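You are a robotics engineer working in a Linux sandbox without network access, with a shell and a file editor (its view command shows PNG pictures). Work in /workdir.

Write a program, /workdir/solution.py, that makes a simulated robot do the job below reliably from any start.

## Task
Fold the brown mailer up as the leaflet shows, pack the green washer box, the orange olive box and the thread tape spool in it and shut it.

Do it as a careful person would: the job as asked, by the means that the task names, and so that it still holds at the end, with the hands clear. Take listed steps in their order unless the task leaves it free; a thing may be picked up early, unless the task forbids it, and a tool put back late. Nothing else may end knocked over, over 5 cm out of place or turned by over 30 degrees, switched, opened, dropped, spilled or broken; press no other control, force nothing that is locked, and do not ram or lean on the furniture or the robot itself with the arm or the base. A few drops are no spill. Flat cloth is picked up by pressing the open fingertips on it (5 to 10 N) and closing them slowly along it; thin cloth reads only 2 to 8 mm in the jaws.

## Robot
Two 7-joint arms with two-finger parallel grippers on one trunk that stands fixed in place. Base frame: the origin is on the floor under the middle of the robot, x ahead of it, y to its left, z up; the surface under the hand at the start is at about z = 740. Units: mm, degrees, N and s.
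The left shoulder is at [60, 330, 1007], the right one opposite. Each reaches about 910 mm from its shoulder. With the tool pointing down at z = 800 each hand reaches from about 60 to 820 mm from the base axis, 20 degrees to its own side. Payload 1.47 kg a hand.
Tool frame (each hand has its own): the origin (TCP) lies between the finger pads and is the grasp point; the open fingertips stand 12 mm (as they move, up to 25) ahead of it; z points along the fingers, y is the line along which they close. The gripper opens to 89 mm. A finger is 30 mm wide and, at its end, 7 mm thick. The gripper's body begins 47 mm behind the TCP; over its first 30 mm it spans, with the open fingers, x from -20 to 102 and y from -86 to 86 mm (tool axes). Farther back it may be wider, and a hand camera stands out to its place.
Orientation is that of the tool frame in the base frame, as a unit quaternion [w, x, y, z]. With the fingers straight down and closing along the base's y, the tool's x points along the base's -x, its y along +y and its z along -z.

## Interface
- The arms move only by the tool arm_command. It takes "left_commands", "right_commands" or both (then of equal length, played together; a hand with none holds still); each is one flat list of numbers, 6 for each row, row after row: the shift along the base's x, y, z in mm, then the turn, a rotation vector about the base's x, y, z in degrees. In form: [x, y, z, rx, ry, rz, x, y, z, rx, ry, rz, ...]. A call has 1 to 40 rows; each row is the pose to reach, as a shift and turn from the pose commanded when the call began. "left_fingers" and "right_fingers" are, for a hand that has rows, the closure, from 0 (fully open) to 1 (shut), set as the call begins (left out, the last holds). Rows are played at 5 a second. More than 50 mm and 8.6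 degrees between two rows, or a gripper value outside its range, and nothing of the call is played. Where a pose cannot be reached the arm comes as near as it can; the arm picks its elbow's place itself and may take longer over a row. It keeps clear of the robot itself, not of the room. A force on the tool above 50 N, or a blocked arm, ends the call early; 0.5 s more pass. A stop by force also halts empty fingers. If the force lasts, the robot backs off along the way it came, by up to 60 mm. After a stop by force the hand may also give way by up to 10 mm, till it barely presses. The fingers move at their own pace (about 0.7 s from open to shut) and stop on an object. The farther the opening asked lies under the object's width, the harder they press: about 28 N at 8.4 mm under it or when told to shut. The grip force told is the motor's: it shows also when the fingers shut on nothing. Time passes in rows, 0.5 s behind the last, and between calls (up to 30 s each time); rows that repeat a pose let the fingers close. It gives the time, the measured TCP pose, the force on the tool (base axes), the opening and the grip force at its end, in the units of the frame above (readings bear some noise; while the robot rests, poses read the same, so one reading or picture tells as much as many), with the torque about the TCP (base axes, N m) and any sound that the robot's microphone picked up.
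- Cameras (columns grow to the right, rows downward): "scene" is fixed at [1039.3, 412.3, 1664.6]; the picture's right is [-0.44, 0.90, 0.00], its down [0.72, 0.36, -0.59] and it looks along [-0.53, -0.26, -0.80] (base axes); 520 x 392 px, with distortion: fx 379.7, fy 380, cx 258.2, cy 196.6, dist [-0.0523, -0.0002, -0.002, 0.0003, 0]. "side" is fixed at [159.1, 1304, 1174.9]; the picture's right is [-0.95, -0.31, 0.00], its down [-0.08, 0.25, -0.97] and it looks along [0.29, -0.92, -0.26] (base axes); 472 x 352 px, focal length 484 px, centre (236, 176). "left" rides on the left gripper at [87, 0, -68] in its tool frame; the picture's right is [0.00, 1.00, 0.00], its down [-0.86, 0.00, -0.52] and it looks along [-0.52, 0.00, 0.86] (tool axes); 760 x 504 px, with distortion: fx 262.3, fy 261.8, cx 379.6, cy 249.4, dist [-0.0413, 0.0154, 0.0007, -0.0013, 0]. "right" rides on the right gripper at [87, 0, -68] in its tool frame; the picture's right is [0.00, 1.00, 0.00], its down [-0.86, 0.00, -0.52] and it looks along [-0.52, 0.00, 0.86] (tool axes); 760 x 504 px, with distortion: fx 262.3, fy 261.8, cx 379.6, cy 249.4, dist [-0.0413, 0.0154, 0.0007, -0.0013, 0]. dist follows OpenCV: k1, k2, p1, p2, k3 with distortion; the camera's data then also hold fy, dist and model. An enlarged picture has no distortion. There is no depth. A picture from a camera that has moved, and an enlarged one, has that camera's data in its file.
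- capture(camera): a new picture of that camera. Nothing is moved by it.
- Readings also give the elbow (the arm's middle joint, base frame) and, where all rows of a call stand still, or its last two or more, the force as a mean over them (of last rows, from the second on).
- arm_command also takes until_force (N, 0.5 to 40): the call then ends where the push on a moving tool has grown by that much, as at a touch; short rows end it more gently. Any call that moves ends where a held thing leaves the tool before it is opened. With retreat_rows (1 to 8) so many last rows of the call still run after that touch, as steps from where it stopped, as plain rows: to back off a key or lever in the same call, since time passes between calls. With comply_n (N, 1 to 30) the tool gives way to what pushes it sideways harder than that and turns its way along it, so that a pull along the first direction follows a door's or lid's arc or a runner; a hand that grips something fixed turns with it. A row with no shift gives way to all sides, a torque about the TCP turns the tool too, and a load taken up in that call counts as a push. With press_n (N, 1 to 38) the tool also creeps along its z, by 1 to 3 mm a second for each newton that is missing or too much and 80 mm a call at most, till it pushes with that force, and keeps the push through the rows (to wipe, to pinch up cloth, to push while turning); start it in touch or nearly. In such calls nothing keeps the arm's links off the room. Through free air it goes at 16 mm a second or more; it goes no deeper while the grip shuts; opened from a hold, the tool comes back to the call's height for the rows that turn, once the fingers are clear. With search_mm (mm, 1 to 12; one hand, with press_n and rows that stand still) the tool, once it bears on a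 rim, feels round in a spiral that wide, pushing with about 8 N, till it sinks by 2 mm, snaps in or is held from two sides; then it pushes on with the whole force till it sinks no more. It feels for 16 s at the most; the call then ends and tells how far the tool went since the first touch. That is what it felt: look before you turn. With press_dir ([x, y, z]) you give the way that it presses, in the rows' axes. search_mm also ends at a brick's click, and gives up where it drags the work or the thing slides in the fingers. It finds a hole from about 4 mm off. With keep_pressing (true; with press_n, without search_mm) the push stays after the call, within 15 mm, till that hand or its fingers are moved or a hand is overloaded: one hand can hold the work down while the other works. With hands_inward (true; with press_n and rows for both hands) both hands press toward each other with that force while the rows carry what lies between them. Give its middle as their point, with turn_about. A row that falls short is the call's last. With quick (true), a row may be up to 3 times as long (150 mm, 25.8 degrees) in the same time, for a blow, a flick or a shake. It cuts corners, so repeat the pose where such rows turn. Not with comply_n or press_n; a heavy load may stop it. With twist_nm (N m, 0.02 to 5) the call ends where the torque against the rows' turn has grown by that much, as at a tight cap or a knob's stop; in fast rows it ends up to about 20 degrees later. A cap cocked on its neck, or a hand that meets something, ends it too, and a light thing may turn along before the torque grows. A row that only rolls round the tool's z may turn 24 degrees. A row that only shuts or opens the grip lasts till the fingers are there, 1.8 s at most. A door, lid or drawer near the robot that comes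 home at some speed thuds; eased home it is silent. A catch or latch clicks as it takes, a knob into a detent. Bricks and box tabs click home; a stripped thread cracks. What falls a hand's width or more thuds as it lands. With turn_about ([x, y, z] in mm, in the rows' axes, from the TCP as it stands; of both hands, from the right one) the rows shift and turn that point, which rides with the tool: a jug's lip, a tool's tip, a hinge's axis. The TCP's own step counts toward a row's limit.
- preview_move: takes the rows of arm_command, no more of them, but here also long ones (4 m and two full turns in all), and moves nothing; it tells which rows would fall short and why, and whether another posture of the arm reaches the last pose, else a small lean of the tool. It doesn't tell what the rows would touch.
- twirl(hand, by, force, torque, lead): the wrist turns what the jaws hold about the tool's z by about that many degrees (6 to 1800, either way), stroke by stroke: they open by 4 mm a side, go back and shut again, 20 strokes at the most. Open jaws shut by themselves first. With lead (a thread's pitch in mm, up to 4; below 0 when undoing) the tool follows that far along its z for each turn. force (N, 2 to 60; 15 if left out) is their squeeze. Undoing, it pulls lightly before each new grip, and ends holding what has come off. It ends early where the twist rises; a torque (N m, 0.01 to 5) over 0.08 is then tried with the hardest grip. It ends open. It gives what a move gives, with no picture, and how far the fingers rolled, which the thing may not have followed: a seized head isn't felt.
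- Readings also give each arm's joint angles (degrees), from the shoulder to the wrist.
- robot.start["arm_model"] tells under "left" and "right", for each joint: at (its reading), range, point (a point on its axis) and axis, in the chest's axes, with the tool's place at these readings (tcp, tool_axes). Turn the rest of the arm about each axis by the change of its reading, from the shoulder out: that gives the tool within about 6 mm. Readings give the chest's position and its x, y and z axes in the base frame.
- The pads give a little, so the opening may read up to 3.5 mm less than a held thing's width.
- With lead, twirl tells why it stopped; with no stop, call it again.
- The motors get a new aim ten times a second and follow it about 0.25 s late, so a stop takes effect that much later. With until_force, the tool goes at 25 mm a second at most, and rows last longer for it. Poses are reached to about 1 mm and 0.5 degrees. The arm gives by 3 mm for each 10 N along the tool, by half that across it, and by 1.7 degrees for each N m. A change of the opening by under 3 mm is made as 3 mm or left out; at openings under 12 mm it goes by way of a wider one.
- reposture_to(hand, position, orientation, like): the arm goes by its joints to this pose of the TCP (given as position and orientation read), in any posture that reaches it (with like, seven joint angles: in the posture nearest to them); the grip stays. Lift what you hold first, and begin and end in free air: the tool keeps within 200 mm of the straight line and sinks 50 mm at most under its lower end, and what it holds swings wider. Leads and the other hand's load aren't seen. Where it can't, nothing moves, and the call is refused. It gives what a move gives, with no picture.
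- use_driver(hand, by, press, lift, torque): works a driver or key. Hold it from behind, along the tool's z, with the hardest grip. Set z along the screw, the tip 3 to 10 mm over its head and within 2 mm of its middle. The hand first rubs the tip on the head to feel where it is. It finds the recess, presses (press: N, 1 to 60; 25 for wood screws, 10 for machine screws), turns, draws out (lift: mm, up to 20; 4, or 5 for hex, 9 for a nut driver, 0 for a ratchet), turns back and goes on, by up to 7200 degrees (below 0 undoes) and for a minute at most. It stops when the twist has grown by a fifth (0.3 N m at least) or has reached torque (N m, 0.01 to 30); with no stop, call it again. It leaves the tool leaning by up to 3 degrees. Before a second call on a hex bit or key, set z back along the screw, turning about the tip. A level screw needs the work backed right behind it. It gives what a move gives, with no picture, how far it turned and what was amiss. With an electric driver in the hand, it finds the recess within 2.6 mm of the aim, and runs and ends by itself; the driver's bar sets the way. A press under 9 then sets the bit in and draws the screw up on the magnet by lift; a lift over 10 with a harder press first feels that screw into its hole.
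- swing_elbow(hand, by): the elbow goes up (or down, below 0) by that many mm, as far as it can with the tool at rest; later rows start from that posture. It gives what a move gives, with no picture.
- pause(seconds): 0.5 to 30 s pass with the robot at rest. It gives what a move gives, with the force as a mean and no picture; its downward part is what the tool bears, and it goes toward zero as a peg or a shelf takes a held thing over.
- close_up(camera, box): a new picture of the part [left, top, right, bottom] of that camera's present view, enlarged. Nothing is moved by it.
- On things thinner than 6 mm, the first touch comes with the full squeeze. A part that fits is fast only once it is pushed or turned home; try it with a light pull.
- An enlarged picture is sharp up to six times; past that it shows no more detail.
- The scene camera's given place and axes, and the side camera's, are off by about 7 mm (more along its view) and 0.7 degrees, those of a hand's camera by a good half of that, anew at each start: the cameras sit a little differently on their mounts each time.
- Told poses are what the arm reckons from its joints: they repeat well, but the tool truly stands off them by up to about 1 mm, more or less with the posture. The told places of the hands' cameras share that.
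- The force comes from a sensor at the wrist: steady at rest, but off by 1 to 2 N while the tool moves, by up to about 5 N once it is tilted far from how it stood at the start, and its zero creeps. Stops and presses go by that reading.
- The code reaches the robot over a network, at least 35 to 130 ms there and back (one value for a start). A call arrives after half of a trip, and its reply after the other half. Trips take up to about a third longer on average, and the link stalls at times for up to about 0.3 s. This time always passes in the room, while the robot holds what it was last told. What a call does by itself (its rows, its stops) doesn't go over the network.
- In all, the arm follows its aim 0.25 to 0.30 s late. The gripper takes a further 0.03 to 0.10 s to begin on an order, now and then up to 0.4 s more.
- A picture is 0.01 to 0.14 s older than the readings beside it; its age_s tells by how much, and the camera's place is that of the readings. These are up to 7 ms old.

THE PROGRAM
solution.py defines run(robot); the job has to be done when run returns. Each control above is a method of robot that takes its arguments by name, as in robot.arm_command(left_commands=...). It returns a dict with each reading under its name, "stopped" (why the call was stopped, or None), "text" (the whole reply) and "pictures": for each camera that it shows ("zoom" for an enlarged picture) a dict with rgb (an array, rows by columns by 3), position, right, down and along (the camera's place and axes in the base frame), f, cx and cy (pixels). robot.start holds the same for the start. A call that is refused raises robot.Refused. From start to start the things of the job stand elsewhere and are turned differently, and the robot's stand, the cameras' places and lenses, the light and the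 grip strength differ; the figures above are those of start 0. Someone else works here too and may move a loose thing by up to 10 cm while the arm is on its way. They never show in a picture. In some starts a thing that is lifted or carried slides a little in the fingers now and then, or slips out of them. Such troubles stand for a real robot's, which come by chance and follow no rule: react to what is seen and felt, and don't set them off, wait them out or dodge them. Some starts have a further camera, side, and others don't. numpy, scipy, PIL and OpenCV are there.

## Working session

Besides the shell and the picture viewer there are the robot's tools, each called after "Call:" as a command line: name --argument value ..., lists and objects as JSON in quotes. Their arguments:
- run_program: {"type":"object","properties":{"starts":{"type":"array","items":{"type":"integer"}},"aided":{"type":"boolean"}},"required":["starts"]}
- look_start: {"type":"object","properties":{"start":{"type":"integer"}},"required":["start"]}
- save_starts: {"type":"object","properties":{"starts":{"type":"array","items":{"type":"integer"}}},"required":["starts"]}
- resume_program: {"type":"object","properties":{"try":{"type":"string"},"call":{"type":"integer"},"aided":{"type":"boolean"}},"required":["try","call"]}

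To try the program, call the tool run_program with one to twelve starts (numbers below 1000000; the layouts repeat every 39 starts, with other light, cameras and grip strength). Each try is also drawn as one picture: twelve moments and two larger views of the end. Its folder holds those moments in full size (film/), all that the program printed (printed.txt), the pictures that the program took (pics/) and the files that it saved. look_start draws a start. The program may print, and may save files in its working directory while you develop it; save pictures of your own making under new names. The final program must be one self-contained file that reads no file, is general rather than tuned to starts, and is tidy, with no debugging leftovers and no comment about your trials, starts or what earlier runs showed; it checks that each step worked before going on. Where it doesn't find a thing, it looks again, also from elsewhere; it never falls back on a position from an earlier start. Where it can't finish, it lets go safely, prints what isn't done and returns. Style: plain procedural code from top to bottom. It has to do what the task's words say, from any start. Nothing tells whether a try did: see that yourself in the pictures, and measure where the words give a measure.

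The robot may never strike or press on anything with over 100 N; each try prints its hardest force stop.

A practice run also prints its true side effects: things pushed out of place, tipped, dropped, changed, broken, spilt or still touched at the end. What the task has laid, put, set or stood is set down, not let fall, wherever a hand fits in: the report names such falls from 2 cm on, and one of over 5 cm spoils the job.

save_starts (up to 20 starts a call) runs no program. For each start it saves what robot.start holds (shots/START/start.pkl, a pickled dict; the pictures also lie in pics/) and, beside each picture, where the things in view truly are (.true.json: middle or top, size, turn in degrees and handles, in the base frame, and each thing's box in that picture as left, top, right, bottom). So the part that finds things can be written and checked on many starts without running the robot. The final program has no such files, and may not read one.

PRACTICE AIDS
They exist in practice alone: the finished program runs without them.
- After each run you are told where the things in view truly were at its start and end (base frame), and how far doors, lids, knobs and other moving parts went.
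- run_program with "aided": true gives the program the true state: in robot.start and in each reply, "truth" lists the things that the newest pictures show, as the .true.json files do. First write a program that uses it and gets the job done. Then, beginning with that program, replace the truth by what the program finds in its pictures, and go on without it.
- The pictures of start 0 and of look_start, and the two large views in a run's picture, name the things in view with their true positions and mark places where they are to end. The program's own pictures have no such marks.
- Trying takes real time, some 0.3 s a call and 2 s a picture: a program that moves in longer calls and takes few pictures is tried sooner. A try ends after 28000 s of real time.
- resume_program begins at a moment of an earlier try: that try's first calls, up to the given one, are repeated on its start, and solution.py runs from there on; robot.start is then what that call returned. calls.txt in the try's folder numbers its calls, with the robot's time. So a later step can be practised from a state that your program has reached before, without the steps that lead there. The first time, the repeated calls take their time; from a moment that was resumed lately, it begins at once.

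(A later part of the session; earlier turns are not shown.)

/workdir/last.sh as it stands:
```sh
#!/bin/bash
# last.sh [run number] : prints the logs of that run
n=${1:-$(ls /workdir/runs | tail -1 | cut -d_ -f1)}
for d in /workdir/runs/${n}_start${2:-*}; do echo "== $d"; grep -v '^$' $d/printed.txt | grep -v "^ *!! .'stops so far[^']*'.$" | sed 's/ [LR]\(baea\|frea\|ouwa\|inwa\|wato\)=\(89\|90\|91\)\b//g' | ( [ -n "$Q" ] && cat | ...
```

Call:
run_program --starts '[16,7,28,0,15,33,1,20]' --aided true

```text
start 16: the program ran to its end; ended at 661 s after 340 calls; force stops 0; side effects: none; picture: runs/038_start16/film.png
truly, at the start (base frame, mm): brown mailer middle [484.0, 11.0, 741.0], turned -81.0 degrees; green washer box middle [501.0, 378.0, 748.0], turned 117.0 degrees; brown mailer inside top [488.0, 11.0, 743.0], turned -81.0 degrees; orange olive box middle [654.0, 259.0, 748.0], turned 175.0 degrees; thread tape spool middle [534.0, -312.0, 748.0], turned 70.0 degrees; brown mailer right front ear middle [414.0, -118.0, 741.0], turned to -0.0 degrees (shut 90.0, open 0.0); brown mailer front wall middle [394.0, -4.0, 741.0], turned to 0.0 degrees (shut 90.0, open 0.0); brown mailer right outer wall middle [505.0, -116.0, 741.0], turned to -0.0 degrees (shut 90.0, open 0.0); brown mailer left inner wall middle [451.0, 211.0, 741.0], turned to 0.0 degrees (shut 90.0, open 0.0); brown mailer left wall top middle [457.0, 174.0, 741.0], turned to 0.0 degrees (shut 90.0, open 0.0); brown mailer right wall top middle [511.0, -153.0, 741.0], turned to 0.0 degrees (shut 90.0, open 0.0); brown mailer left outer wall middle [463.0, 137.0, 741.0], turned to -0.0 degrees (shut 90.0, open 0.0); brown mailer left front ear middle [376.0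, 109.0, 741.0], turned to -0.0 degrees (shut 90.0, open 0.0); brown mailer right inner wall middle [517.0, -190.0, 741.0], turned to 0.0 degrees (shut 90.0, open 0.0); brown mailer left back ear middle [553.0, 139.0, 741.0], turned to 0.0 degrees (shut 90.0, open 0.0); brown mailer right back ear middle [591.0, -88.0, 741.0], turned to 0.0 degrees (shut 90.0, open 0.0)
truly, at the end (base frame, mm): brown mailer middle [422.0, -20.0, 741.0], turned -97.0 degrees; green washer box middle [457.0, 27.0, 751.0], turned -98.0 degrees; brown mailer inside top [426.0, -20.0, 743.0], turned -97.0 degrees; orange olive box middle [407.0, 35.0, 751.0], turned 84.0 degrees; thread tape spool middle [409.0, -37.0, 751.0], turned 151.0 degrees; brown mailer left wall top middle [432.0, 70.0, 811.0], turned to 88.5 degrees (shut 90.0, open 0.0); brown mailer left front ear middle [401.0, 73.0, 775.0], turned to 89.5 degrees (shut 90.0, open 0.0); brown mailer left outer wall middle [433.0, 73.0, 776.0], turned to 89.6 degrees (shut 90.0, open 0.0); brown mailer left inner wall middle [432.0, 66.0, 777.0], turned to 90.9 degrees (shut 90.0, open 0.0); brown mailer left back ear middle [463.0, 66.0, 775.0], turned to 89.5 degrees (shut 90.0, open 0.0); brown mailer left lid wing middle [479.0, 79.0, 865.0], turned to 23.4 degrees (shut 90.0, open 0.0); brown mailer front wall middle [365.0, -13.0, 776.0], turned to 89.7 degrees (shut 90.0, open 0.0); brown mailer right lid wing middle [442.0, -105.0, 865.0], turned to 89.1 degrees (shut 90.0, open 0.0); brown mailer back wall middle [478.0, -27.0, 776.0], turned to 90.2 degrees (shut 90.0, open 0.0); brown mailer lid middle [477.0, -27.0, 865.0], turned to 0.6 degrees (shut 90.0, open 0.0); brown mailer tuck flap middle [452.0, -24.0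, 939.0], turned to 51.4 degrees (shut 90.0, open 0.0)
truly, parts that move: brown mailer right front ear turns from 90 (shut) to 0 (open) degrees: -0 at the start, -2 to 153.6 on the way, 89.5 at the end; brown mailer front wall turns from 90 (shut) to 0 (open) degrees: 0 at the start, 0 to 136.8 on the way, 89.7 at the end; brown mailer right outer wall turns from 90 (shut) to 0 (open) degrees: -0 at the start, -0 to 90.4 on the way, 89.6 at the end; brown mailer left inner wall turns from 90 (shut) to 0 (open) degrees: 0 at the start, 0 to 109.6 on the way, 90.9 at the end; brown mailer left wall top turns from 90 (shut) to 0 (open) degrees: 0 at the start, 0 to 98 on the way, 88.5 at the end; brown mailer right wall top turns from 90 (shut) to 0 (open) degrees: 0 at the start, 0 to 99.4 on the way, 88.8 at the end; brown mailer left outer wall turns from 90 (shut) to 0 (open) degrees: -0 at the start, -0 to 90.4 on the way, 89.6 at the end; brown mailer left front ear turns from 90 (shut) to 0 (open) degrees: -0 at the start, -2 to 153.9 on the way, 89.5 at the end

start 7: the program ran to its end; ended at 606 s after 326 calls; force stops 1, the hardest at 58 N; side effects: none; picture: runs/038_start7/film.png
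truly, at the start (base frame, mm): brown mailer middle [558.0, 92.0, 741.0], turned -106.0 degrees; green washer box middle [809.0, 293.0, 748.0], turned 95.0 degrees; brown mailer inside top [562.0, 91.0, 743.0], turned -106.0 degrees; orange olive box middle [702.0, 380.0, 748.0], turned -108.0 degrees; thread tape spool middle [635.0, -369.0, 748.0], turned 66.0 degrees; brown mailer right front ear middle [440.0, 6.0, 741.0], turned to -0.0 degrees (shut 90.0, open 0.0); brown mailer right inner wall middle [502.0, -104.0, 741.0], turned to 0.0 degrees (shut 90.0, open 0.0); brown mailer right wall top middle [512.0, -68.0, 741.0], turned to 0.0 degrees (shut 90.0, open 0.0); brown mailer right outer wall middle [523.0, -31.0, 741.0], turned to -0.0 degrees (shut 90.0, open 0.0); brown mailer left front ear middle [503.0, 227.0, 741.0], turned to -0.0 degrees (shut 90.0, open 0.0); brown mailer front wall middle [470.0, 117.0, 741.0], turned to 0.0 degrees (shut 90.0, open 0.0); brown mailer right back ear middle [612.0, -43.0, 741.0], turned to 0.0 degrees (shut 90.0, open 0.0); brown mailer left outer wall middle [593.0, 215.0, 741.0], turned to -0.0 degrees (shut 90.0, open 0.0); brown mailer left wall top middle [603.0, 251.0, 741.0], turned to 0.0 degrees (shut 90.0, open 0.0); brown mailer left inner wall middle [613.0, 287.0, 741.0], turned to 0.0 degrees (shut 90.0, open 0.0); brown mailer back wall middle [645.0, 67.0, 741.0], turned to -0.0 degrees (shut 90.0, open 0.0)
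truly, at the end (base frame, mm): brown mailer middle [497.0, 11.0, 741.0], turned -88.0 degrees; green washer box middle [522.0, 39.0, 751.0], turned -88.0 degrees; brown mailer inside top [501.0, 11.0, 743.0], turned -88.0 degrees; orange olive box middle [473.0, 62.0, 751.0], turned 92.0 degrees; thread tape spool middle [635.0, -369.0, 748.0], turned 66.0 degrees; brown mailer left wall top middle [494.0, 101.0, 810.0], turned to 91.3 degrees (shut 90.0, open 0.0); brown mailer left lid wing middle [559.0, 121.0, 864.0], turned to 0.3 degrees (shut 90.0, open 0.0); brown mailer left front ear middle [463.0, 100.0, 774.0], turned to 89.5 degrees (shut 90.0, open 0.0); brown mailer left inner wall middle [494.0, 98.0, 776.0], turned to 88.1 degrees (shut 90.0, open 0.0); brown mailer left outer wall middle [494.0, 105.0, 776.0], turned to 89.6 degrees (shut 90.0, open 0.0); brown mailer left back ear middle [524.0, 103.0, 774.0], turned to 89.5 degrees (shut 90.0, open 0.0); brown mailer lid middle [563.0, 14.0, 864.0], turned to -12.2 degrees (shut 90.0, open 0.0); brown mailer front wall middle [441.0, 9.0, 776.0], turned to 91.1 degrees (shut 90.0, open 0.0); brown mailer back wall middle [553.0, 13.0, 776.0], turned to 90.8 degrees (shut 90.0, open 0.0); brown mailer tuck flap middle [581.0, 14.0, 948.0], turned to -1.1 degrees (shut 90.0, open 0.0); brown mailer right lid wing middle [568.0, -94.0, 864.0], turned to -1.0 degrees (shut 90.0, open 0.0)
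truly, parts that move: brown mailer right front ear turns from 90 (shut) to 0 (open) degrees: -0 at the start, -1.3 to 153.9 on the way, 89.5 at the end; brown mailer right inner wall turns from 90 (shut) to 0 (open) degrees: 0 at the start, 0 to 106.3 on the way, 89.6 at the end; brown mailer right wall top turns from 90 (shut) to 0 (open) degrees: 0 at the start, 0 to 99.5 on the way, 89.8 at the end; brown mailer right outer wall turns from 90 (shut) to 0 (open) degrees: -0 at the start, -0.2 to 90.4 on the way, 89.6 at the end; brown mailer left front ear turns from 90 (shut) to 0 (open) degrees: -0 at the start, -1.3 to 154.6 on the way, 89.5 at the end; brown mailer front wall turns from 90 (shut) to 0 (open) degrees: 0 at the start, -0.3 to 136 on the way, 91.1 at the end; brown mailer right back ear turns from 90 (shut) to 0 (open) degrees: 0 at the start, -1.2 to 142.4 on the way, 89.5 at the end; brown mailer left outer wall turns from 90 (shut) to 0 (open) degrees: -0 at the start, -0 to 90.4 on the way, 89.6 at the end

start 28: the program ran to its end; ended at 398 s after 202 calls; force stops 1, the hardest at 50 N; side effects: spares mailer is still touched; spares mailer right front ear is still touched; spares mailer right back ear is still touched; picture: runs/038_start28/film.png
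truly, at the start (base frame, mm): brown mailer middle [545.0, 220.0, 741.0], turned 129.0 degrees; green washer box middle [326.0, 439.0, 748.0], turned -103.0 degrees; brown mailer inside top [542.0, 218.0, 743.0], turned 129.0 degrees; orange olive box middle [500.0, 411.0, 748.0], turned -65.0 degrees; thread tape spool middle [585.0, -235.0, 748.0], turned 35.0 degrees; brown mailer right inner wall middle [418.0, 378.0, 741.0], turned to 0.0 degrees (shut 90.0, open 0.0); brown mailer right wall top middle [441.0, 349.0, 741.0], turned to 0.0 degrees (shut 90.0, open 0.0); brown mailer right outer wall middle [465.0, 320.0, 741.0], turned to -0.0 degrees (shut 90.0, open 0.0); brown mailer right back ear middle [403.0, 253.0, 741.0], turned to 0.0 degrees (shut 90.0, open 0.0); brown mailer right front ear middle [543.0, 366.0, 741.0], turned to -0.0 degrees (shut 90.0, open 0.0); brown mailer tuck flap middle [338.0, 53.0, 741.0], turned to -0.0 degrees (shut 90.0, open 0.0); brown mailer lid middle [405.0, 107.0, 741.0], turned to -0.0 degrees (shut 90.0, open 0.0); brown mailer left lid wing middle [473.0, 23.0, 741.0], turned to 0.0 degrees (shut 90.0, open 0.0); brown mailer right lid wing middle [337.0, 190.0, 741.0], turned to 0.0 degrees (shut 90.0, open 0.0); brown mailer back wall middle [474.0, 163.0, 741.0], turned to -0.0 degrees (shut 90.0, open 0.0); brown mailer left back ear middle [548.0, 74.0, 741.0], turned to 0.0 degrees (shut 90.0, open 0.0)
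truly, at the end (base frame, mm): brown mailer middle [413.0, 1.0, 741.0], turned -89.0 degrees; green washer box middle [326.0, 439.0, 748.0], turned -103.0 degrees; brown mailer inside top [417.0, 1.0, 743.0], turned -89.0 degrees; orange olive box middle [477.0, 490.0, 748.0], turned -66.0 degrees; thread tape spool middle [602.0, -297.0, 748.0], turned 31.0 degrees; brown mailer left front ear middle [380.0, 90.0, 775.0], turned to 89.5 degrees (shut 90.0, open 0.0); brown mailer left outer wall middle [411.0, 94.0, 776.0], turned to 89.6 degrees (shut 90.0, open 0.0); brown mailer left inner wall middle [412.0, 87.0, 777.0], turned to 97.4 degrees (shut 90.0, open 0.0); brown mailer right back ear middle [448.0, -88.0, 776.0], turned to 90.0 degrees (shut 90.0, open 0.0); brown mailer right front ear middle [383.0, -90.0, 775.0], turned to 90.1 degrees (shut 90.0, open 0.0); brown mailer left wall top middle [412.0, 91.0, 811.0], turned to 82.0 degrees (shut 90.0, open 0.0); brown mailer right outer wall middle [416.0, -127.0, 742.0], turned to 0.3 degrees (shut 90.0, open 0.0); brown mailer left back ear middle [444.0, 92.0, 776.0], turned to 89.5 degrees (shut 90.0, open 0.0); brown mailer right wall top middle [417.0, -165.0, 742.0], turned to 0.2 degrees (shut 90.0, open 0.0); brown mailer front wall middle [356.0, 0.0, 776.0], turned to 88.9 degrees (shut 90.0, open 0.0); brown mailer back wall middle [471.0, 2.0, 776.0], turned to 87.5 degrees (shut 90.0, open 0.0)
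truly, parts that move: brown mailer right inner wall turns from 90 (shut) to 0 (open) degrees: 0 at the start, 0 to 0.1 on the way, 0.1 at the end; brown mailer right wall top turns from 90 (shut) to 0 (open) degrees: 0 at the start, 0 to 0.2 on the way, 0.2 at the end; brown mailer right outer wall turns from 90 (shut) to 0 (open) degrees: -0 at the start, -0.1 to 1.1 on the way, 0.3 at the end; brown mailer right back ear turns from 90 (shut) to 0 (open) degrees: 0 at the start, -1.2 to 142.5 on the way, 90 at the end; brown mailer right front ear turns from 90 (shut) to 0 (open) degrees: -0 at the start, -1.7 to 155.6 on the way, 90.1 at the end; brown mailer tuck flap turns from 90 (shut) to 0 (open) degrees: -0 at the start, -0 to -0 on the way, -0 at the end; brown mailer lid turns from 90 (shut) to 0 (open) degrees: -0 at the start, -17.4 to 1.9 on the way, -17.3 at the end; brown mailer left lid wing turns from 90 (shut) to 0 (open) degrees: 0 at the start, -0.4 to 0.3 on the way, -0.1 at the end

start 0: the program ran to its end; ended at 327 s after 175 calls; force stops 1, the hardest at 50 N; side effects: spares mailer is still touched; spares mailer right front ear is still touched; spares mailer right back ear is still touched; picture: runs/038_start0/film.png
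truly, at the start (base frame, mm): brown mailer middle [509.0, 78.0, 741.0], turned -107.0 degrees; green washer box middle [501.0, 472.0, 748.0], turned 45.0 degrees; brown mailer inside top [513.0, 76.0, 743.0], turned -107.0 degrees; orange olive box middle [632.0, 449.0, 748.0], turned 24.0 degrees; thread tape spool middle [474.0, -310.0, 748.0], turned 113.0 degrees; brown mailer right outer wall middle [471.0, -45.0, 741.0], turned to -0.0 degrees (shut 90.0, open 0.0); brown mailer right wall top middle [460.0, -81.0, 741.0], turned to 0.0 degrees (shut 90.0, open 0.0); brown mailer right front ear middle [390.0, -6.0, 741.0], turned to -0.0 degrees (shut 90.0, open 0.0); brown mailer right inner wall middle [449.0, -117.0, 741.0], turned to 0.0 degrees (shut 90.0, open 0.0); brown mailer right back ear middle [561.0, -59.0, 741.0], turned to 0.0 degrees (shut 90.0, open 0.0); brown mailer front wall middle [422.0, 104.0, 741.0], turned to 0.0 degrees (shut 90.0, open 0.0); brown mailer back wall middle [596.0, 51.0, 741.0], turned to -0.0 degrees (shut 90.0, open 0.0); brown mailer left inner wall middle [569.0, 272.0, 741.0], turned to 0.0 degrees (shut 90.0, open 0.0); brown mailer left wall top middle [558.0, 236.0, 741.0], turned to 0.0 degrees (shut 90.0, open 0.0); brown mailer right lid wing middle [650.0, -78.0, 741.0], turned to 0.0 degrees (shut 90.0, open 0.0); brown mailer left front ear middle [457.0, 214.0, 741.0], turned to -0.0 degrees (shut 90.0, open 0.0)
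truly, at the end (base frame, mm): brown mailer middle [442.0, -1.0, 741.0], turned -90.0 degrees; green washer box middle [501.0, 472.0, 748.0], turned 45.0 degrees; brown mailer inside top [446.0, -1.0, 743.0], turned -90.0 degrees; orange olive box middle [632.0, 449.0, 748.0], turned 24.0 degrees; thread tape spool middle [532.0, -321.0, 748.0], turned 114.0 degrees; brown mailer left front ear middle [409.0, 89.0, 775.0], turned to 89.5 degrees (shut 90.0, open 0.0); brown mailer left outer wall middle [441.0, 92.0, 776.0], turned to 89.6 degrees (shut 90.0, open 0.0); brown mailer left inner wall middle [441.0, 85.0, 778.0], turned to 97.5 degrees (shut 90.0, open 0.0); brown mailer right back ear middle [475.0, -91.0, 776.0], turned to 90.0 degrees (shut 90.0, open 0.0); brown mailer right front ear middle [410.0, -91.0, 775.0], turned to 90.0 degrees (shut 90.0, open 0.0); brown mailer right outer wall middle [442.0, -129.0, 742.0], turned to 0.3 degrees (shut 90.0, open 0.0); brown mailer left wall top middle [441.0, 89.0, 811.0], turned to 81.9 degrees (shut 90.0, open 0.0); brown mailer left back ear middle [474.0, 89.0, 776.0], turned to 89.5 degrees (shut 90.0, open 0.0); brown mailer right wall top middle [443.0, -167.0, 742.0], turned to 0.2 degrees (shut 90.0, open 0.0); brown mailer front wall middle [384.0, -2.0, 776.0], turned to 88.8 degrees (shut 90.0, open 0.0); brown mailer back wall middle [500.0, -1.0, 776.0], turned to 87.3 degrees (shut 90.0, open 0.0)
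truly, parts that move: brown mailer right outer wall turns from 90 (shut) to 0 (open) degrees: -0 at the start, -0 to 1.2 on the way, 0.3 at the end; brown mailer right wall top turns from 90 (shut) to 0 (open) degrees: 0 at the start, 0 to 0.2 on the way, 0.2 at the end; brown mailer right front ear turns from 90 (shut) to 0 (open) degrees: -0 at the start, -1.4 to 153.2 on the way, 90 at the end; brown mailer right inner wall turns from 90 (shut) to 0 (open) degrees: 0 at the start, 0 to 0.1 on the way, 0.1 at the end; brown mailer right back ear turns from 90 (shut) to 0 (open) degrees: 0 at the start, -1.2 to 141.1 on the way, 90 at the end; brown mailer front wall turns from 90 (shut) to 0 (open) degrees: 0 at the start, -1.2 to 136.3 on the way, 88.8 at the end; brown mailer back wall turns from 90 (shut) to 0 (open) degrees: -0 at the start, -0 to 116.3 on the way, 87.3 at the end; brown mailer left inner wall turns from 90 (shut) to 0 (open) degrees: 0 at the start, 0 to 109.9 on the way, 97.5 at the end

start 15: the program ran to its end; ended at 380 s after 202 calls; force stops 1, the hardest at 50 N; side effects: spares mailer is still touched; spares mailer right front ear is still touched; spares mailer right back ear is still touched; picture: runs/038_start15/film.png
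truly, at the start (base frame, mm): brown mailer middle [592.0, -126.0, 741.0], turned -89.0 degrees; green washer box middle [612.0, 213.0, 748.0], turned -118.0 degrees; brown mailer inside top [596.0, -126.0, 743.0], turned -89.0 degrees; orange olive box middle [497.0, 248.0, 748.0], turned 104.0 degrees; thread tape spool middle [675.0, -478.0, 748.0], turned -50.0 degrees; brown mailer right front ear middle [504.0, -242.0, 741.0], turned to -0.0 degrees (shut 90.0, open 0.0); brown mailer front wall middle [501.0, -127.0, 741.0], turned to 0.0 degrees (shut 90.0, open 0.0); brown mailer left front ear middle [500.0, -12.0, 741.0], turned to -0.0 degrees (shut 90.0, open 0.0); brown mailer right outer wall middle [594.0, -254.0, 741.0], turned to -0.0 degrees (shut 90.0, open 0.0); brown mailer right wall top middle [595.0, -292.0, 741.0], turned to 0.0 degrees (shut 90.0, open 0.0); brown mailer left inner wall middle [588.0, 77.0, 741.0], turned to 0.0 degrees (shut 90.0, open 0.0); brown mailer right inner wall middle [595.0, -329.0, 741.0], turned to 0.0 degrees (shut 90.0, open 0.0); brown mailer left wall top middle [589.0, 40.0, 741.0], turned to 0.0 degrees (shut 90.0, open 0.0); brown mailer left outer wall middle [590.0, 2.0, 741.0], turned to -0.0 degrees (shut 90.0, open 0.0); brown mailer right back ear middle [683.0, -239.0, 741.0], turned to 0.0 degrees (shut 90.0, open 0.0); brown mailer back wall middle [683.0, -124.0, 741.0], turned to -0.0 degrees (shut 90.0, open 0.0)
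truly, at the end (base frame, mm): brown mailer middle [493.0, -4.0, 742.0], turned -91.0 degrees; green washer box middle [683.0, 409.0, 748.0], turned -118.0 degrees; brown mailer inside top [497.0, -4.0, 743.0], turned -91.0 degrees; orange olive box middle [588.0, 325.0, 748.0], turned 104.0 degrees; thread tape spool middle [675.0, -478.0, 748.0], turned -50.0 degrees; brown mailer left front ear middle [462.0, 87.0, 775.0], turned to 89.5 degrees (shut 90.0, open 0.0); brown mailer right back ear middle [524.0, -95.0, 776.0], turned to 89.6 degrees (shut 90.0, open 0.0); brown mailer left outer wall middle [495.0, 89.0, 776.0], turned to 89.6 degrees (shut 90.0, open 0.0); brown mailer left inner wall middle [494.0, 82.0, 778.0], turned to 98.3 degrees (shut 90.0, open 0.0); brown mailer right front ear middle [458.0, -93.0, 775.0], turned to 89.5 degrees (shut 90.0, open 0.0); brown mailer right outer wall middle [490.0, -132.0, 742.0], turned to 0.3 degrees (shut 90.0, open 0.0); brown mailer left wall top middle [495.0, 86.0, 811.0], turned to 81.0 degrees (shut 90.0, open 0.0); brown mailer left back ear middle [527.0, 85.0, 776.0], turned to 89.5 degrees (shut 90.0, open 0.0); brown mailer right wall top middle [489.0, -170.0, 742.0], turned to 0.3 degrees (shut 90.0, open 0.0); brown mailer front wall middle [435.0, -3.0, 776.0], turned to 88.4 degrees (shut 90.0, open 0.0); brown mailer back wall middle [551.0, -5.0, 776.0], turned to 87.3 degrees (shut 90.0, open 0.0)
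truly, parts that move: brown mailer right front ear turns from 90 (shut) to 0 (open) degrees: -0 at the start, -1.7 to 154.1 on the way, 89.5 at the end; brown mailer front wall turns from 90 (shut) to 0 (open) degrees: 0 at the start, -0.6 to 136.5 on the way, 88.4 at the end; brown mailer left front ear turns from 90 (shut) to 0 (open) degrees: -0 at the start, -1.7 to 152 on the way, 89.5 at the end; brown mailer right outer wall turns from 90 (shut) to 0 (open) degrees: -0 at the start, -0 to 1.6 on the way, 0.3 at the end; brown mailer right wall top turns from 90 (shut) to 0 (open) degrees: 0 at the start, 0 to 0.4 on the way, 0.3 at the end; brown mailer left inner wall turns from 90 (shut) to 0 (open) degrees: 0 at the start, 0 to 107.6 on the way, 98.3 at the end; brown mailer right inner wall turns from 90 (shut) to 0 (open) degrees: 0 at the start, 0 to 0.2 on the way, 0.2 at the end; brown mailer left wall top turns from 90 (shut) to 0 (open) degrees: 0 at the start, 0 to 99 on the way, 81 at the end

start 33: the program ran to its end; ended at 360 s after 189 calls; force stops 1, the hardest at 50 N; side effects: spares mailer is still touched; spares mailer right front ear is still touched; spares mailer right back ear is still touched; picture: runs/038_start33/film.png
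truly, at the start (base frame, mm): brown mailer middle [572.0, 18.0, 741.0], turned 148.0 degrees; green washer box middle [641.0, 250.0, 748.0], turned -52.0 degrees; brown mailer inside top [570.0, 14.0, 743.0], turned 148.0 degrees; orange olive box middle [612.0, 343.0, 748.0], turned 171.0 degrees; thread tape spool middle [397.0, -373.0, 748.0], turned -151.0 degrees; brown mailer right front ear middle [521.0, 154.0, 741.0], turned to -0.0 degrees (shut 90.0, open 0.0); brown mailer lid middle [478.0, -136.0, 741.0], turned to -0.0 degrees (shut 90.0, open 0.0); brown mailer tuck flap middle [433.0, -209.0, 741.0], turned to -0.0 degrees (shut 90.0, open 0.0); brown mailer front wall middle [619.0, 95.0, 741.0], turned to 0.0 degrees (shut 90.0, open 0.0); brown mailer right lid wing middle [386.0, -80.0, 741.0], turned to 0.0 degrees (shut 90.0, open 0.0); brown mailer back wall middle [524.0, -60.0, 741.0], turned to -0.0 degrees (shut 90.0, open 0.0); brown mailer left lid wing middle [569.0, -192.0, 741.0], turned to 0.0 degrees (shut 90.0, open 0.0); brown mailer right back ear middle [427.0, 2.0, 741.0], turned to 0.0 degrees (shut 90.0, open 0.0); brown mailer right outer wall middle [463.0, 85.0, 741.0], turned to -0.0 degrees (shut 90.0, open 0.0); brown mailer right wall top middle [431.0, 105.0, 741.0], turned to 0.0 degrees (shut 90.0, open 0.0); brown mailer right inner wall middle [399.0, 124.0, 741.0], turned to 0.0 degrees (shut 90.0, open 0.0)
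truly, at the end (base frame, mm): brown mailer middle [419.0, 0.0, 741.0], turned -90.0 degrees; green washer box middle [502.0, 335.0, 748.0], turned -52.0 degrees; brown mailer inside top [423.0, 0.0, 743.0], turned -90.0 degrees; orange olive box middle [612.0, 343.0, 748.0], turned 171.0 degrees; thread tape spool middle [397.0, -373.0, 748.0], turned -151.0 degrees; brown mailer left front ear middle [386.0, 90.0, 775.0], turned to 89.5 degrees (shut 90.0, open 0.0); brown mailer left outer wall middle [418.0, 94.0, 776.0], turned to 89.6 degrees (shut 90.0, open 0.0); brown mailer left inner wall middle [418.0, 87.0, 777.0], turned to 97.3 degrees (shut 90.0, open 0.0); brown mailer right back ear middle [453.0, -89.0, 776.0], turned to 90.1 degrees (shut 90.0, open 0.0); brown mailer right front ear middle [387.0, -90.0, 775.0], turned to 90.1 degrees (shut 90.0, open 0.0); brown mailer right outer wall middle [420.0, -128.0, 742.0], turned to 0.3 degrees (shut 90.0, open 0.0); brown mailer left wall top middle [418.0, 91.0, 811.0], turned to 82.1 degrees (shut 90.0, open 0.0); brown mailer left back ear middle [452.0, 91.0, 776.0], turned to 89.5 degrees (shut 90.0, open 0.0); brown mailer right wall top middle [420.0, -165.0, 742.0], turned to 0.2 degrees (shut 90.0, open 0.0); brown mailer front wall middle [361.0, 0.0, 776.0], turned to 88.2 degrees (shut 90.0, open 0.0); brown mailer back wall middle [478.0, 1.0, 776.0], turned to 85.8 degrees (shut 90.0, open 0.0)
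truly, parts that move: brown mailer right front ear turns from 90 (shut) to 0 (open) degrees: -0 at the start, -1.6 to 156.7 on the way, 90.1 at the end; brown mailer lid turns from 90 (shut) to 0 (open) degrees: -0 at the start, -14 to 1.9 on the way, -13.9 at the end; brown mailer tuck flap turns from 90 (shut) to 0 (open) degrees: -0 at the start, -0 to -0 on the way, -0 at the end; brown mailer front wall turns from 90 (shut) to 0 (open) degrees: 0 at the start, -0.2 to 136.4 on the way, 88.2 at the end; brown mailer right lid wing turns from 90 (shut) to 0 (open) degrees: 0 at the start, 0 to 1.1 on the way, 0 at the end; brown mailer back wall turns from 90 (shut) to 0 (open) degrees: -0 at the start, -0 to 116.7 on the way, 85.8 at the end; brown mailer left lid wing turns from 90 (shut) to 0 (open) degrees: 0 at the start, -0.3 to 0.4 on the way, 0.4 at the end; brown mailer right back ear turns from 90 (shut) to 0 (open) degrees: 0 at the start, -1.2 to 143.4 on the way, 90.1 at the end

start 1: the program ran to its end; ended at 759 s after 393 calls; force stops 0; side effects: none; picture: runs/038_start1/film.png
truly, at the start (base frame, mm): brown mailer middle [626.0, -73.0, 741.0], turned 91.0 degrees; green washer box middle [619.0, 235.0, 748.0], turned -5.0 degrees; brown mailer inside top [622.0, -73.0, 743.0], turned 91.0 degrees; orange olive box middle [496.0, 157.0, 748.0], turned 46.0 degrees; thread tape spool middle [568.0, -460.0, 748.0], turned 63.0 degrees; brown mailer left inner wall middle [631.0, -276.0, 741.0], turned to 0.0 degrees (shut 90.0, open 0.0); brown mailer left wall top middle [630.0, -239.0, 741.0], turned to 0.0 degrees (shut 90.0, open 0.0); brown mailer left back ear middle [539.0, -190.0, 741.0], turned to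 0.0 degrees (shut 90.0, open 0.0); brown mailer left outer wall middle [629.0, -201.0, 741.0], turned to -0.0 degrees (shut 90.0, open 0.0); brown mailer left lid wing middle [448.0, -185.0, 741.0], turned to 0.0 degrees (shut 90.0, open 0.0); brown mailer left front ear middle [718.0, -186.0, 741.0], turned to -0.0 degrees (shut 90.0, open 0.0); brown mailer back wall middle [535.0, -75.0, 741.0], turned to -0.0 degrees (shut 90.0, open 0.0); brown mailer lid middle [446.0, -78.0, 741.0], turned to -0.0 degrees (shut 90.0, open 0.0); brown mailer right lid wing middle [443.0, 30.0, 741.0], turned to 0.0 degrees (shut 90.0, open 0.0); brown mailer front wall middle [717.0, -71.0, 741.0], turned to 0.0 degrees (shut 90.0, open 0.0); brown mailer right back ear middle [533.0, 40.0, 741.0], turned to 0.0 degrees (shut 90.0, open 0.0)
truly, at the end (base frame, mm): brown mailer middle [493.0, -68.0, 741.0], turned -111.0 degrees; green washer box middle [528.0, -49.0, 751.0], turned -113.0 degrees; brown mailer inside top [497.0, -69.0, 743.0], turned -111.0 degrees; orange olive box middle [491.0, -14.0, 751.0], turned -111.0 degrees; thread tape spool middle [476.0, -85.0, 759.0], turned 147.0 degrees; brown mailer left wall top middle [526.0, 16.0, 811.0], turned to 88.7 degrees (shut 90.0, open 0.0); brown mailer left front ear middle [496.0, 28.0, 775.0], turned to 89.5 degrees (shut 90.0, open 0.0); brown mailer left outer wall middle [527.0, 20.0, 776.0], turned to 89.6 degrees (shut 90.0, open 0.0); brown mailer left inner wall middle [524.0, 13.0, 777.0], turned to 90.7 degrees (shut 90.0, open 0.0); brown mailer left back ear middle [555.0, 5.0, 774.0], turned to 89.5 degrees (shut 90.0, open 0.0); brown mailer left lid wing middle [575.0, 14.0, 865.0], turned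 to 21.3 degrees (shut 90.0, open 0.0); brown mailer front wall middle [440.0, -47.0, 776.0], turned to 89.7 degrees (shut 90.0, open 0.0); brown mailer right lid wing middle [492.0, -156.0, 865.0], turned to 89.0 degrees (shut 90.0, open 0.0); brown mailer back wall middle [546.0, -88.0, 776.0], turned to 90.4 degrees (shut 90.0, open 0.0); brown mailer lid middle [546.0, -88.0, 865.0], turned to -0.7 degrees (shut 90.0, open 0.0); brown mailer tuck flap middle [523.0, -79.0, 939.0], turned to 53.2 degrees (shut 90.0, open 0.0)
truly, parts that move: brown mailer left inner wall turns from 90 (shut) to 0 (open) degrees: 0 at the start, 0 to 110.3 on the way, 90.7 at the end; brown mailer left wall top turns from 90 (shut) to 0 (open) degrees: 0 at the start, 0 to 99.3 on the way, 88.7 at the end; brown mailer left back ear turns from 90 (shut) to 0 (open) degrees: 0 at the start, -5.3 to 140.3 on the way, 89.5 at the end; brown mailer left outer wall turns from 90 (shut) to 0 (open) degrees: -0 at the start, -0 to 90.4 on the way, 89.6 at the end; brown mailer left lid wing turns from 90 (shut) to 0 (open) degrees: 0 at the start, -0.3 to 31.7 on the way, 21.3 at the end; brown mailer left front ear turns from 90 (shut) to 0 (open) degrees: -0 at the start, -1.4 to 152 on the way, 89.5 at the end; brown mailer back wall turns from 90 (shut) to 0 (open) degrees: -0 at the start, -0 to 115.9 on the way, 90.4 at the end; brown mailer lid turns from 90 (shut) to 0 (open) degrees: -0 at the start, -15 to 18.3 on the way, -0.7 at the end

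start 20: the program ran to its end; ended at 345 s after 183 calls; force stops 0; side effects: spares mailer right front ear is still touched; spares mailer lid is still touched; spares mailer right dust is still touched; spares mailer right back ear is still touched; picture: runs/038_start20/film.png
truly, at the start (base frame, mm): brown mailer middle [497.0, -89.0, 741.0], turned -114.0 degrees; green washer box middle [398.0, 117.0, 748.0], turned 96.0 degrees; brown mailer inside top [501.0, -90.0, 743.0], turned -114.0 degrees; orange olive box middle [623.0, 243.0, 748.0], turned -37.0 degrees; thread tape spool middle [436.0, -473.0, 748.0], turned -175.0 degrees; brown mailer right lid wing middle [619.0, -259.0, 741.0], turned to 0.0 degrees (shut 90.0, open 0.0); brown mailer right back ear middle [533.0, -230.0, 741.0], turned to 0.0 degrees (shut 90.0, open 0.0); brown mailer lid middle [662.0, -161.0, 741.0], turned to -0.0 degrees (shut 90.0, open 0.0); brown mailer left front ear middle [461.0, 53.0, 741.0], turned to -0.0 degrees (shut 90.0, open 0.0); brown mailer back wall middle [581.0, -125.0, 741.0], turned to -0.0 degrees (shut 90.0, open 0.0); brown mailer tuck flap middle [741.0, -195.0, 741.0], turned to -0.0 degrees (shut 90.0, open 0.0); brown mailer right outer wall middle [446.0, -206.0, 741.0], turned to -0.0 degrees (shut 90.0, open 0.0); brown mailer right wall top middle [431.0, -241.0, 741.0], turned to 0.0 degrees (shut 90.0, open 0.0); brown mailer right inner wall middle [416.0, -275.0, 741.0], turned to 0.0 degrees (shut 90.0, open 0.0); brown mailer left wall top middle [563.0, 64.0, 741.0], turned to 0.0 degrees (shut 90.0, open 0.0); brown mailer left inner wall middle [578.0, 98.0, 741.0], turned to 0.0 degrees (shut 90.0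, open 0.0)
truly, at the end (base frame, mm): brown mailer middle [414.0, 0.0, 742.0], turned -90.0 degrees; green washer box middle [487.0, 324.0, 748.0], turned 96.0 degrees; brown mailer inside top [418.0, 0.0, 743.0], turned -90.0 degrees; orange olive box middle [663.0, 318.0, 748.0], turned -36.0 degrees; thread tape spool middle [436.0, -473.0, 748.0], turned -175.0 degrees; brown mailer right back ear middle [446.0, -90.0, 775.0], turned to 89.9 degrees (shut 90.0, open 0.0); brown mailer right front ear middle [383.0, -90.0, 775.0], turned to 89.8 degrees (shut 90.0, open 0.0); brown mailer right outer wall middle [415.0, -128.0, 742.0], turned to 0.1 degrees (shut 90.0, open 0.0); brown mailer right wall top middle [415.0, -166.0, 742.0], turned to 0.3 degrees (shut 90.0, open 0.0); brown mailer back wall middle [470.0, 0.0, 776.0], turned to 90.4 degrees (shut 90.0, open 0.0); brown mailer front wall middle [357.0, -1.0, 776.0], turned to 89.8 degrees (shut 90.0, open 0.0); brown mailer right lid wing middle [475.0, -107.0, 865.0], turned to -0.2 degrees (shut 90.0, open 0.0); brown mailer left front ear middle [382.0, 92.0, 775.0], turned to 83.4 degrees (shut 90.0, open 0.0); brown mailer right inner wall middle [415.0, -203.0, 742.0], turned to 0.2 degrees (shut 90.0, open 0.0); brown mailer lid middle [474.0, 0.0, 865.0], turned to -4.8 degrees (shut 90.0, open 0.0); brown mailer left lid wing middle [473.0, 108.0, 865.0], turned to 0.4 degrees (shut 90.0, open 0.0)
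truly, parts that move: brown mailer right lid wing turns from 90 (shut) to 0 (open) degrees: 0 at the start, -0.2 to 0.4 on the way, -0.2 at the end; brown mailer right back ear turns from 90 (shut) to 0 (open) degrees: 0 at the start, -1.1 to 142.7 on the way, 89.9 at the end; brown mailer lid turns from 90 (shut) to 0 (open) degrees: -0 at the start, -6.5 to 1.3 on the way, -4.8 at the end; brown mailer left front ear turns from 90 (shut) to 0 (open) degrees: -0 at the start, -1.7 to 159.5 on the way, 83.4 at the end; brown mailer back wall turns from 90 (shut) to 0 (open) degrees: -0 at the start, -0 to 116.8 on the way, 90.4 at the end; brown mailer tuck flap turns from 90 (shut) to 0 (open) degrees: -0 at the start, -0 to -0 on the way, -0 at the end; brown mailer right outer wall turns from 90 (shut) to 0 (open) degrees: -0 at the start, -0.3 to 0.3 on the way, 0.1 at the end; brown mailer right wall top turns from 90 (shut) to 0 (open) degrees: 0 at the start, 0 to 0.5 on the way, 0.3 at the end
```

```bash
cd /workdir; G='FAILED|DONE|Error|OVERRIDE|stopped in|^pegs|^steered|^@ meant' W=170 ./last.sh | grep -v "left the tool\|touch" | head -70
```

```text
== /workdir/runs/038_start0
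pegs t=46.4 | l tip [-155.9 -79.9 -2.4] err [-0.5 0.1 -0.1] 0.3d F [0.2 -0.2 0.7] op 0.0 | r tip [155.3 80.3 -1.9] err [-0.2 0.2 0.4] 0.2d F [0.1 0.3 1.5] op 0.0
steered t=53.6 | l tip [-51.7 -131.9 0.1] err [-0.6 1.6 2.4] 0.4d F [-2.2 1.7 6.5] op 0.0 | r tip [193.4 97.6 -2.] err [0.1 0.2 0.3] 0.2d F [0.1 0.5 -0.4] op 0.0
@ meant t=56.1 [472. 15. -90.]
pegs t=69.4 | l tip [-155.8 -80.2 -2.3] err [-0.2 -0.2 -0.] 0.3d F [0.1 0. 0.3] op 0.0 | r tip [155.1 80.4 -2.1] err [-0.5 0.4 0.2] 0.3d F [-0.5 -0.1 1.] op 0.0
steered t=76.6 | l tip [-133.3 -88.3 -2.4] err [0.4 -0.2 -0.1] 0.2d F [-0.3 -0.2 -0.1] op 0.0 | r tip [150.9 90.8 -1.9] err [-0.3 0.2 0.4] 0.3d F [0.4 0.1 -0.4] op 0.0
@ meant t=79.2 [472. 15. -90.]
 !! ['stopped in row 2 (left hand): the force on the tool passed its limit at 50 N (the readings are from after the stop); the commanded pose is now the mea']
FAILED a move was cut short: stopped in row 2 (left hand): the force on the tool passed its limit at 50 N (the readings are from after the stop); the commanded pose is no
== /workdir/runs/038_start1
pegs t=70.1 | l tip [155.6 -80.4 -2.4] err [0.2 -0.4 -0.1] 0.3d F [0.2 -0.1 0.2] op 0.0 | r tip [-155.4 79.7 -2.5] err [0.2 -0.1 -0.2] 0.4d F [-0. -0.2 0.1] op 0.0
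steered t=79.8 | l tip [222.7 242.9 -2.1] err [0.1 0.4 0.2] 0.4d F [0.4 -0.1 0.] op 0.0 | r tip [68.5 -56.2 -2.2] err [-0.5 0.4 0.1] 0.3d F [0. -0.3 0.1] op 0.0
@ meant t=83.2 [529.4 70. -179.3]
pegs t=102.3 | l tip [-155.3 -80. -2.6] err [0.2 -0. -0.3] 0.1d F [0.2 -0.3 0.4] op 0.0 | r tip [155.2 79.9 -2.1] err [-0.2 -0.2 0.2] 0.3d F [-0.4 -0.4 0.] op 0.0
steered t=109.6 | l tip [85.3 -97.1 0.3] err [-1.1 -1.9 2.6] 0.5d F [-1.6 -3.1 8.7] op 0.0 | r tip [-64.9 205.3 -0.] err [-0.1 0.2 2.3] 0.3d F [1.9 -0.3 6.2] op 0.0
@ meant t=112.1 [521. 15. -90.]
pegs t=125.4 | l tip [-155.7 -80.5 -2.4] err [-0.2 -0.4 -0.1] 0.3d F [-0.2 -0.2 0.5] op 0.0 | r tip [155.2 79.9 -2.1] err [-0.2 -0.1 0.2] 0.3d F [-0.6 0.1 0.] op 0.0
steered t=132.7 | l tip [-79.3 -126.6 0.1] err [-0.3 0.5 2.4] 0.2d F [-2.6 0.5 5.6] op 0.0 | r tip [97.1 159. -0.1] err [-0.6 0.1 2.2] 0.3d F [1. -1.6 5.2] op 0.0
@ meant t=135.3 [521. 15. -90.]
pegs t=149.0 | l tip [-155.9 -79.7 -2.] err [-0.4 0.3 0.3] 0.2d F [-0.1 -0.1 0.4] op 0.0 | r tip [155.8 79.4 -1.6] err [0.2 -0.6 0.7] 0.1d F [-0.6 0.4 -0.1] op 0.0
steered t=156.2 | l tip [-145.4 -88.3 -1.] err [-0.2 0.3 1.3] 0.4d F [-0.5 1.1 2.6] op 0.0 | r tip [142.3 84.3 -0.6] err [-0. -1.2 1.7] 0.4d F [-0.2 -1.5 3.2] op 0.0
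@ meant t=159.7 [521. 15. -90.]
@ mailer t=742.8 match 0.96 [485.1 -44.6 -98.7] ERR [-1.1 -1.5 -0.5] li=3/2 tufl=52/53 Lliwi=156/22 Rliwi=74/89 OVERRIDE
FAILED the hand found nothing to press on
== /workdir/runs/038_start15
pegs t=67.8 | l tip [-155.6 -79.9 -2.2] err [-0.1 0.1 0.1] 0.1d F [-0.1 -0.1 -0.2] op 0.0 | r tip [155.5 80.1 -2.4] err [-0. 0.2 -0.1] 0.2d F [-0.1 -0.2 0.4] op 0.0
steered t=77.6 | l tip [-294. -140.8 -1.9] err [-0.2 -0.6 0.4] 0.1d F [-0.1 0.3 -0.1] op 0.0 | r tip [9.6 6.4 0.4] err [-0.1 1.4 2.7] 0.5d F [1.9 1.6 6.2] op 0.0
@ meant t=80.0 [523. 15. -90.]
pegs t=94.3 | l tip [-155.5 -79.9 -1.8] err [0.1 0.1 0.5] 0.1d F [0.1 0. 0.] op 0.0 | r tip [155.5 79.9 -1.9] err [-0.1 -0.1 0.4] 0.2d F [-0.5 -0.2 -0.3] op 0.0
steered t=101.5 | l tip [-177.4 -119.3 -2.] err [0.4 -0.3 0.3] 0.4d F [-0.8 -0.1 -0.5] op 0.0 | r tip [111.7 49.1 0.4] err [-1.1 -1.1 2.7] 0.4d F [0.9 -2.4 6.5] op 0.0
@ meant t=104.1 [523. 15. -90.]
pegs t=117.0 | l tip [-155.2 -80.2 -2.1] err [0.2 -0.2 0.2] 0.2d F [0.1 0.4 0.1] op 0.0 | r tip [155.4 79.4 -1.9] err [-0.1 -0.6 0.4] 0.2d F [-0.4 -0.3 0.] op 0.0
steered t=124.2 | l tip [-148.8 -111.2 -2.] err [-0. -0.7 0.3] 0.2d F [-0.5 -0.2 0.1] op 0.0 | r tip [137.1 66.3 -2.1] err [-0.3 -0. 0.2] 0.3d F [-0.2 -0.3 0.] op 0.0
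@ meant t=126.8 [523. 15. -90.]
 !! ['stopped in row 2 (left hand): the force on the tool passed its limit at 50 N (the readings are from after the stop); the commanded pose is now the mea']
FAILED a move was cut short: stopped in row 2 (left hand): the force on the tool passed its limit at 50 N (the readings are from after the stop); the commanded pose is no
== /workdir/runs/038_start16
pegs t=52.0 | l tip [-155.5 80.4 -1.9] err [0. 0.4 0.4] 0.1d F [-0.1 0. 0.5] op 0.0 | r tip [155.5 -79.9 -2.1] err [-0. 0.1 0.2] 0.0d F [0.3 -0.2 0.9] op 0.0
steered t=59.3 | l tip [-150.1 38.5 -1.9] err [-0.4 0.2 0.4] 0.1d F [0. -0.3 0.2] op 0.0 | r tip [121.3 -160.3 -1.9] err [-0.3 0.1 0.4] 0.2d F [0.2 -0. 0.4] op 0.0
@ meant t=61.8 [421. 15. -90.]
@ mailer t=644.8 match 0.95 [417.8 -0. -89.5] ERR [0.7 0.1 0.5] li=2/1 tufl=50/51 Lliwi=153/23 Rliwi=66/89 OVERRIDE
FAILED the hand found nothing to press on
== /workdir/runs/038_start20
pegs t=71.9 | l tip [-155.4 -80.3 -2.1] err [0.1 -0.3 0.2] 0.2d F [-0.3 -0.6 0.8] op 0.0 | r tip [155.2 79.9 -2.6] err [-0.4 -0.2 -0.3] 0.2d F [-0.1 0.3 0.3] op 0.0
steered t=81.8 | l tip [-171.9 -238.9 -1.9] err [0.1 -0.1 0.4] 0.1d F [-0. 0.1 0.3] op 0.0 | r tip [43.7 16.3 0.4] err [-0.8 -2.1 2.7] 0.3d F [0.7 -3. 9.3] op 0.0
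@ meant t=84.4 [420. 15. -90.]
pegs t=98.0 | l tip [-155.7 -79.7 -2.] err [-0.2 0.4 0.3] 0.2d F [0.1 0.1 0.7] op 0.0 | r tip [156.1 80.3 -1.8] err [0.6 0.3 0.5] 0.1d F [-0.1 0.4 0.2] op 0.0
steered t=105.2 | l tip [-107.6 -188.1 -2.1] err [-0. -1.1 0.2] 0.2d F [-1.4 0.3 2.6] op 0.0 | r tip [123.5 55. 0.4] err [-0.6 -1.7 2.7] 0.3d F [1.4 -2.4 8.2] op 0.0
@ meant t=107.8 [420. 15. -90.]
pegs t=121.7 | l tip [-155.9 -79.8 -2.] err [-0.4 0.3 0.3] 0.2d F [0. 0. 0.2] op 0.0 | r tip [155. 80. -2.5] err [-0.4 0. -0.2] 0.2d F [-0.2 0.4 0.3] op 0.0
steered t=129.0 | l tip [-148. -93.2 -2.2] err [0.7 0. 0.1] 0.3d F [-0.1 0. 0.2] op 0.0 | r tip [143.2 74.6 -2.3] err [0.5 -0.2 -0.] 0.2d F [-0.1 0.1 0.] op 0.0
@ meant t=131.5 [420. 15. -90.]
FAILED it found no way there; nothing moved
== /workdir/runs/038_start28
pegs t=71.1 | l tip [155.5 -80. -2.] err [-0. -0. 0.3] 0.2d F [0.3 0.3 1.3] op 0.0 | r tip [-155.5 80.1 -1.7] err [0. 0.1 0.6] 0.1d F [0.1 0. 0.1] op 0.0
steered t=78.8 | l tip [111. 259.4 -1.9] err [0.2 -0.3 0.4] 0.4d F [0.2 0. 0.] op 0.0 | r tip [-193.2 116.8 -2.2] err [0.3 -0.1 0.1] 0.1d F [0.1 -0.3 -0.1] op 0.0
@ meant t=81.4 [424.3 70. -179.2]
pegs t=100.5 | l tip [-155.4 -80.2 -2.1] err [0.1 -0.3 0.2] 0.2d F [-0.2 -0.4 0.4] op 0.0 | r tip [155.6 79.9 -2.2] err [0.2 -0.1 0.1] 0.2d F [-0.4 -0.7 0.] op 0.0
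steered t=107.8 | l tip [128.7 -95.9 -2.4] err [-0. -0.4 -0.1] 0.3d F [0.2 -0.5 1.1] op 0.0 | r tip [-19.8 206.5 -2.3] err [0. 0.2 -0.] 0.4d F [0.2 -0.2 0.4] op 0.0
@ meant t=110.4 [370. 15. -90.]
pegs t=124.5 | l tip [-155.5 -80.3 -1.7] err [0. -0.2 0.6] 0.1d F [0.2 -0.1 0.3] op 0.0 | r tip [155.2 79.8 -2.] err [-0.3 -0.2 0.3] 0.1d F [-0.5 0. 0.] op 0.0
steered t=131.8 | l tip [-42.1 -151. 0.4] err [-0.5 1.3 2.7] 0.3d F [-3.4 0.1 7.5] op 0.0 | r tip [130.9 136.2 -2.4] err [0.1 -0.3 -0.1] 0.3d F [-0.2 0.2 -0.3] op 0.0
@ meant t=134.5 [370. 15. -90.]
@ mailer t=158.0 match 0.90 [376.2 13.1 -92.1] ERR [0.3 -4.9 0.7] OVERRIDE
 !! ['stopped in row 2 (left hand): the force on the tool passed its limit at 50 N (the readings are from after the stop); the commanded pose is now the mea']
FAILED a move was cut short: stopped in row 2 (left hand): the force on the tool passed its limit at 50 N (the readings are from after the stop); the commanded pose is no
== /workdir/runs/038_start33
pegs t=51.6 | l tip [155.6 -80.2 -2.] err [0.2 -0.2 0.3] 0.1d F [-0.1 0. 1.5] op 0.0 | r tip [-155.7 79.6 -1.7] err [-0.2 -0.3 0.6] 0.3d F [0.2 -0.2 1.6] op 0.0
steered t=56.0 | l tip [261. 23.4 -1.9] err [0.5 -0.4 0.4] 0.2d F [0.2 -0.3 0.4] op 0.0 | r tip [-73.6 -10.7 -1.9] err [0.4 -0.3 0.4] 0.2d F [-1.2 1.2 3.2] op 0.0
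@ meant t=58.6 [488.4 61.3 -178.9]
```

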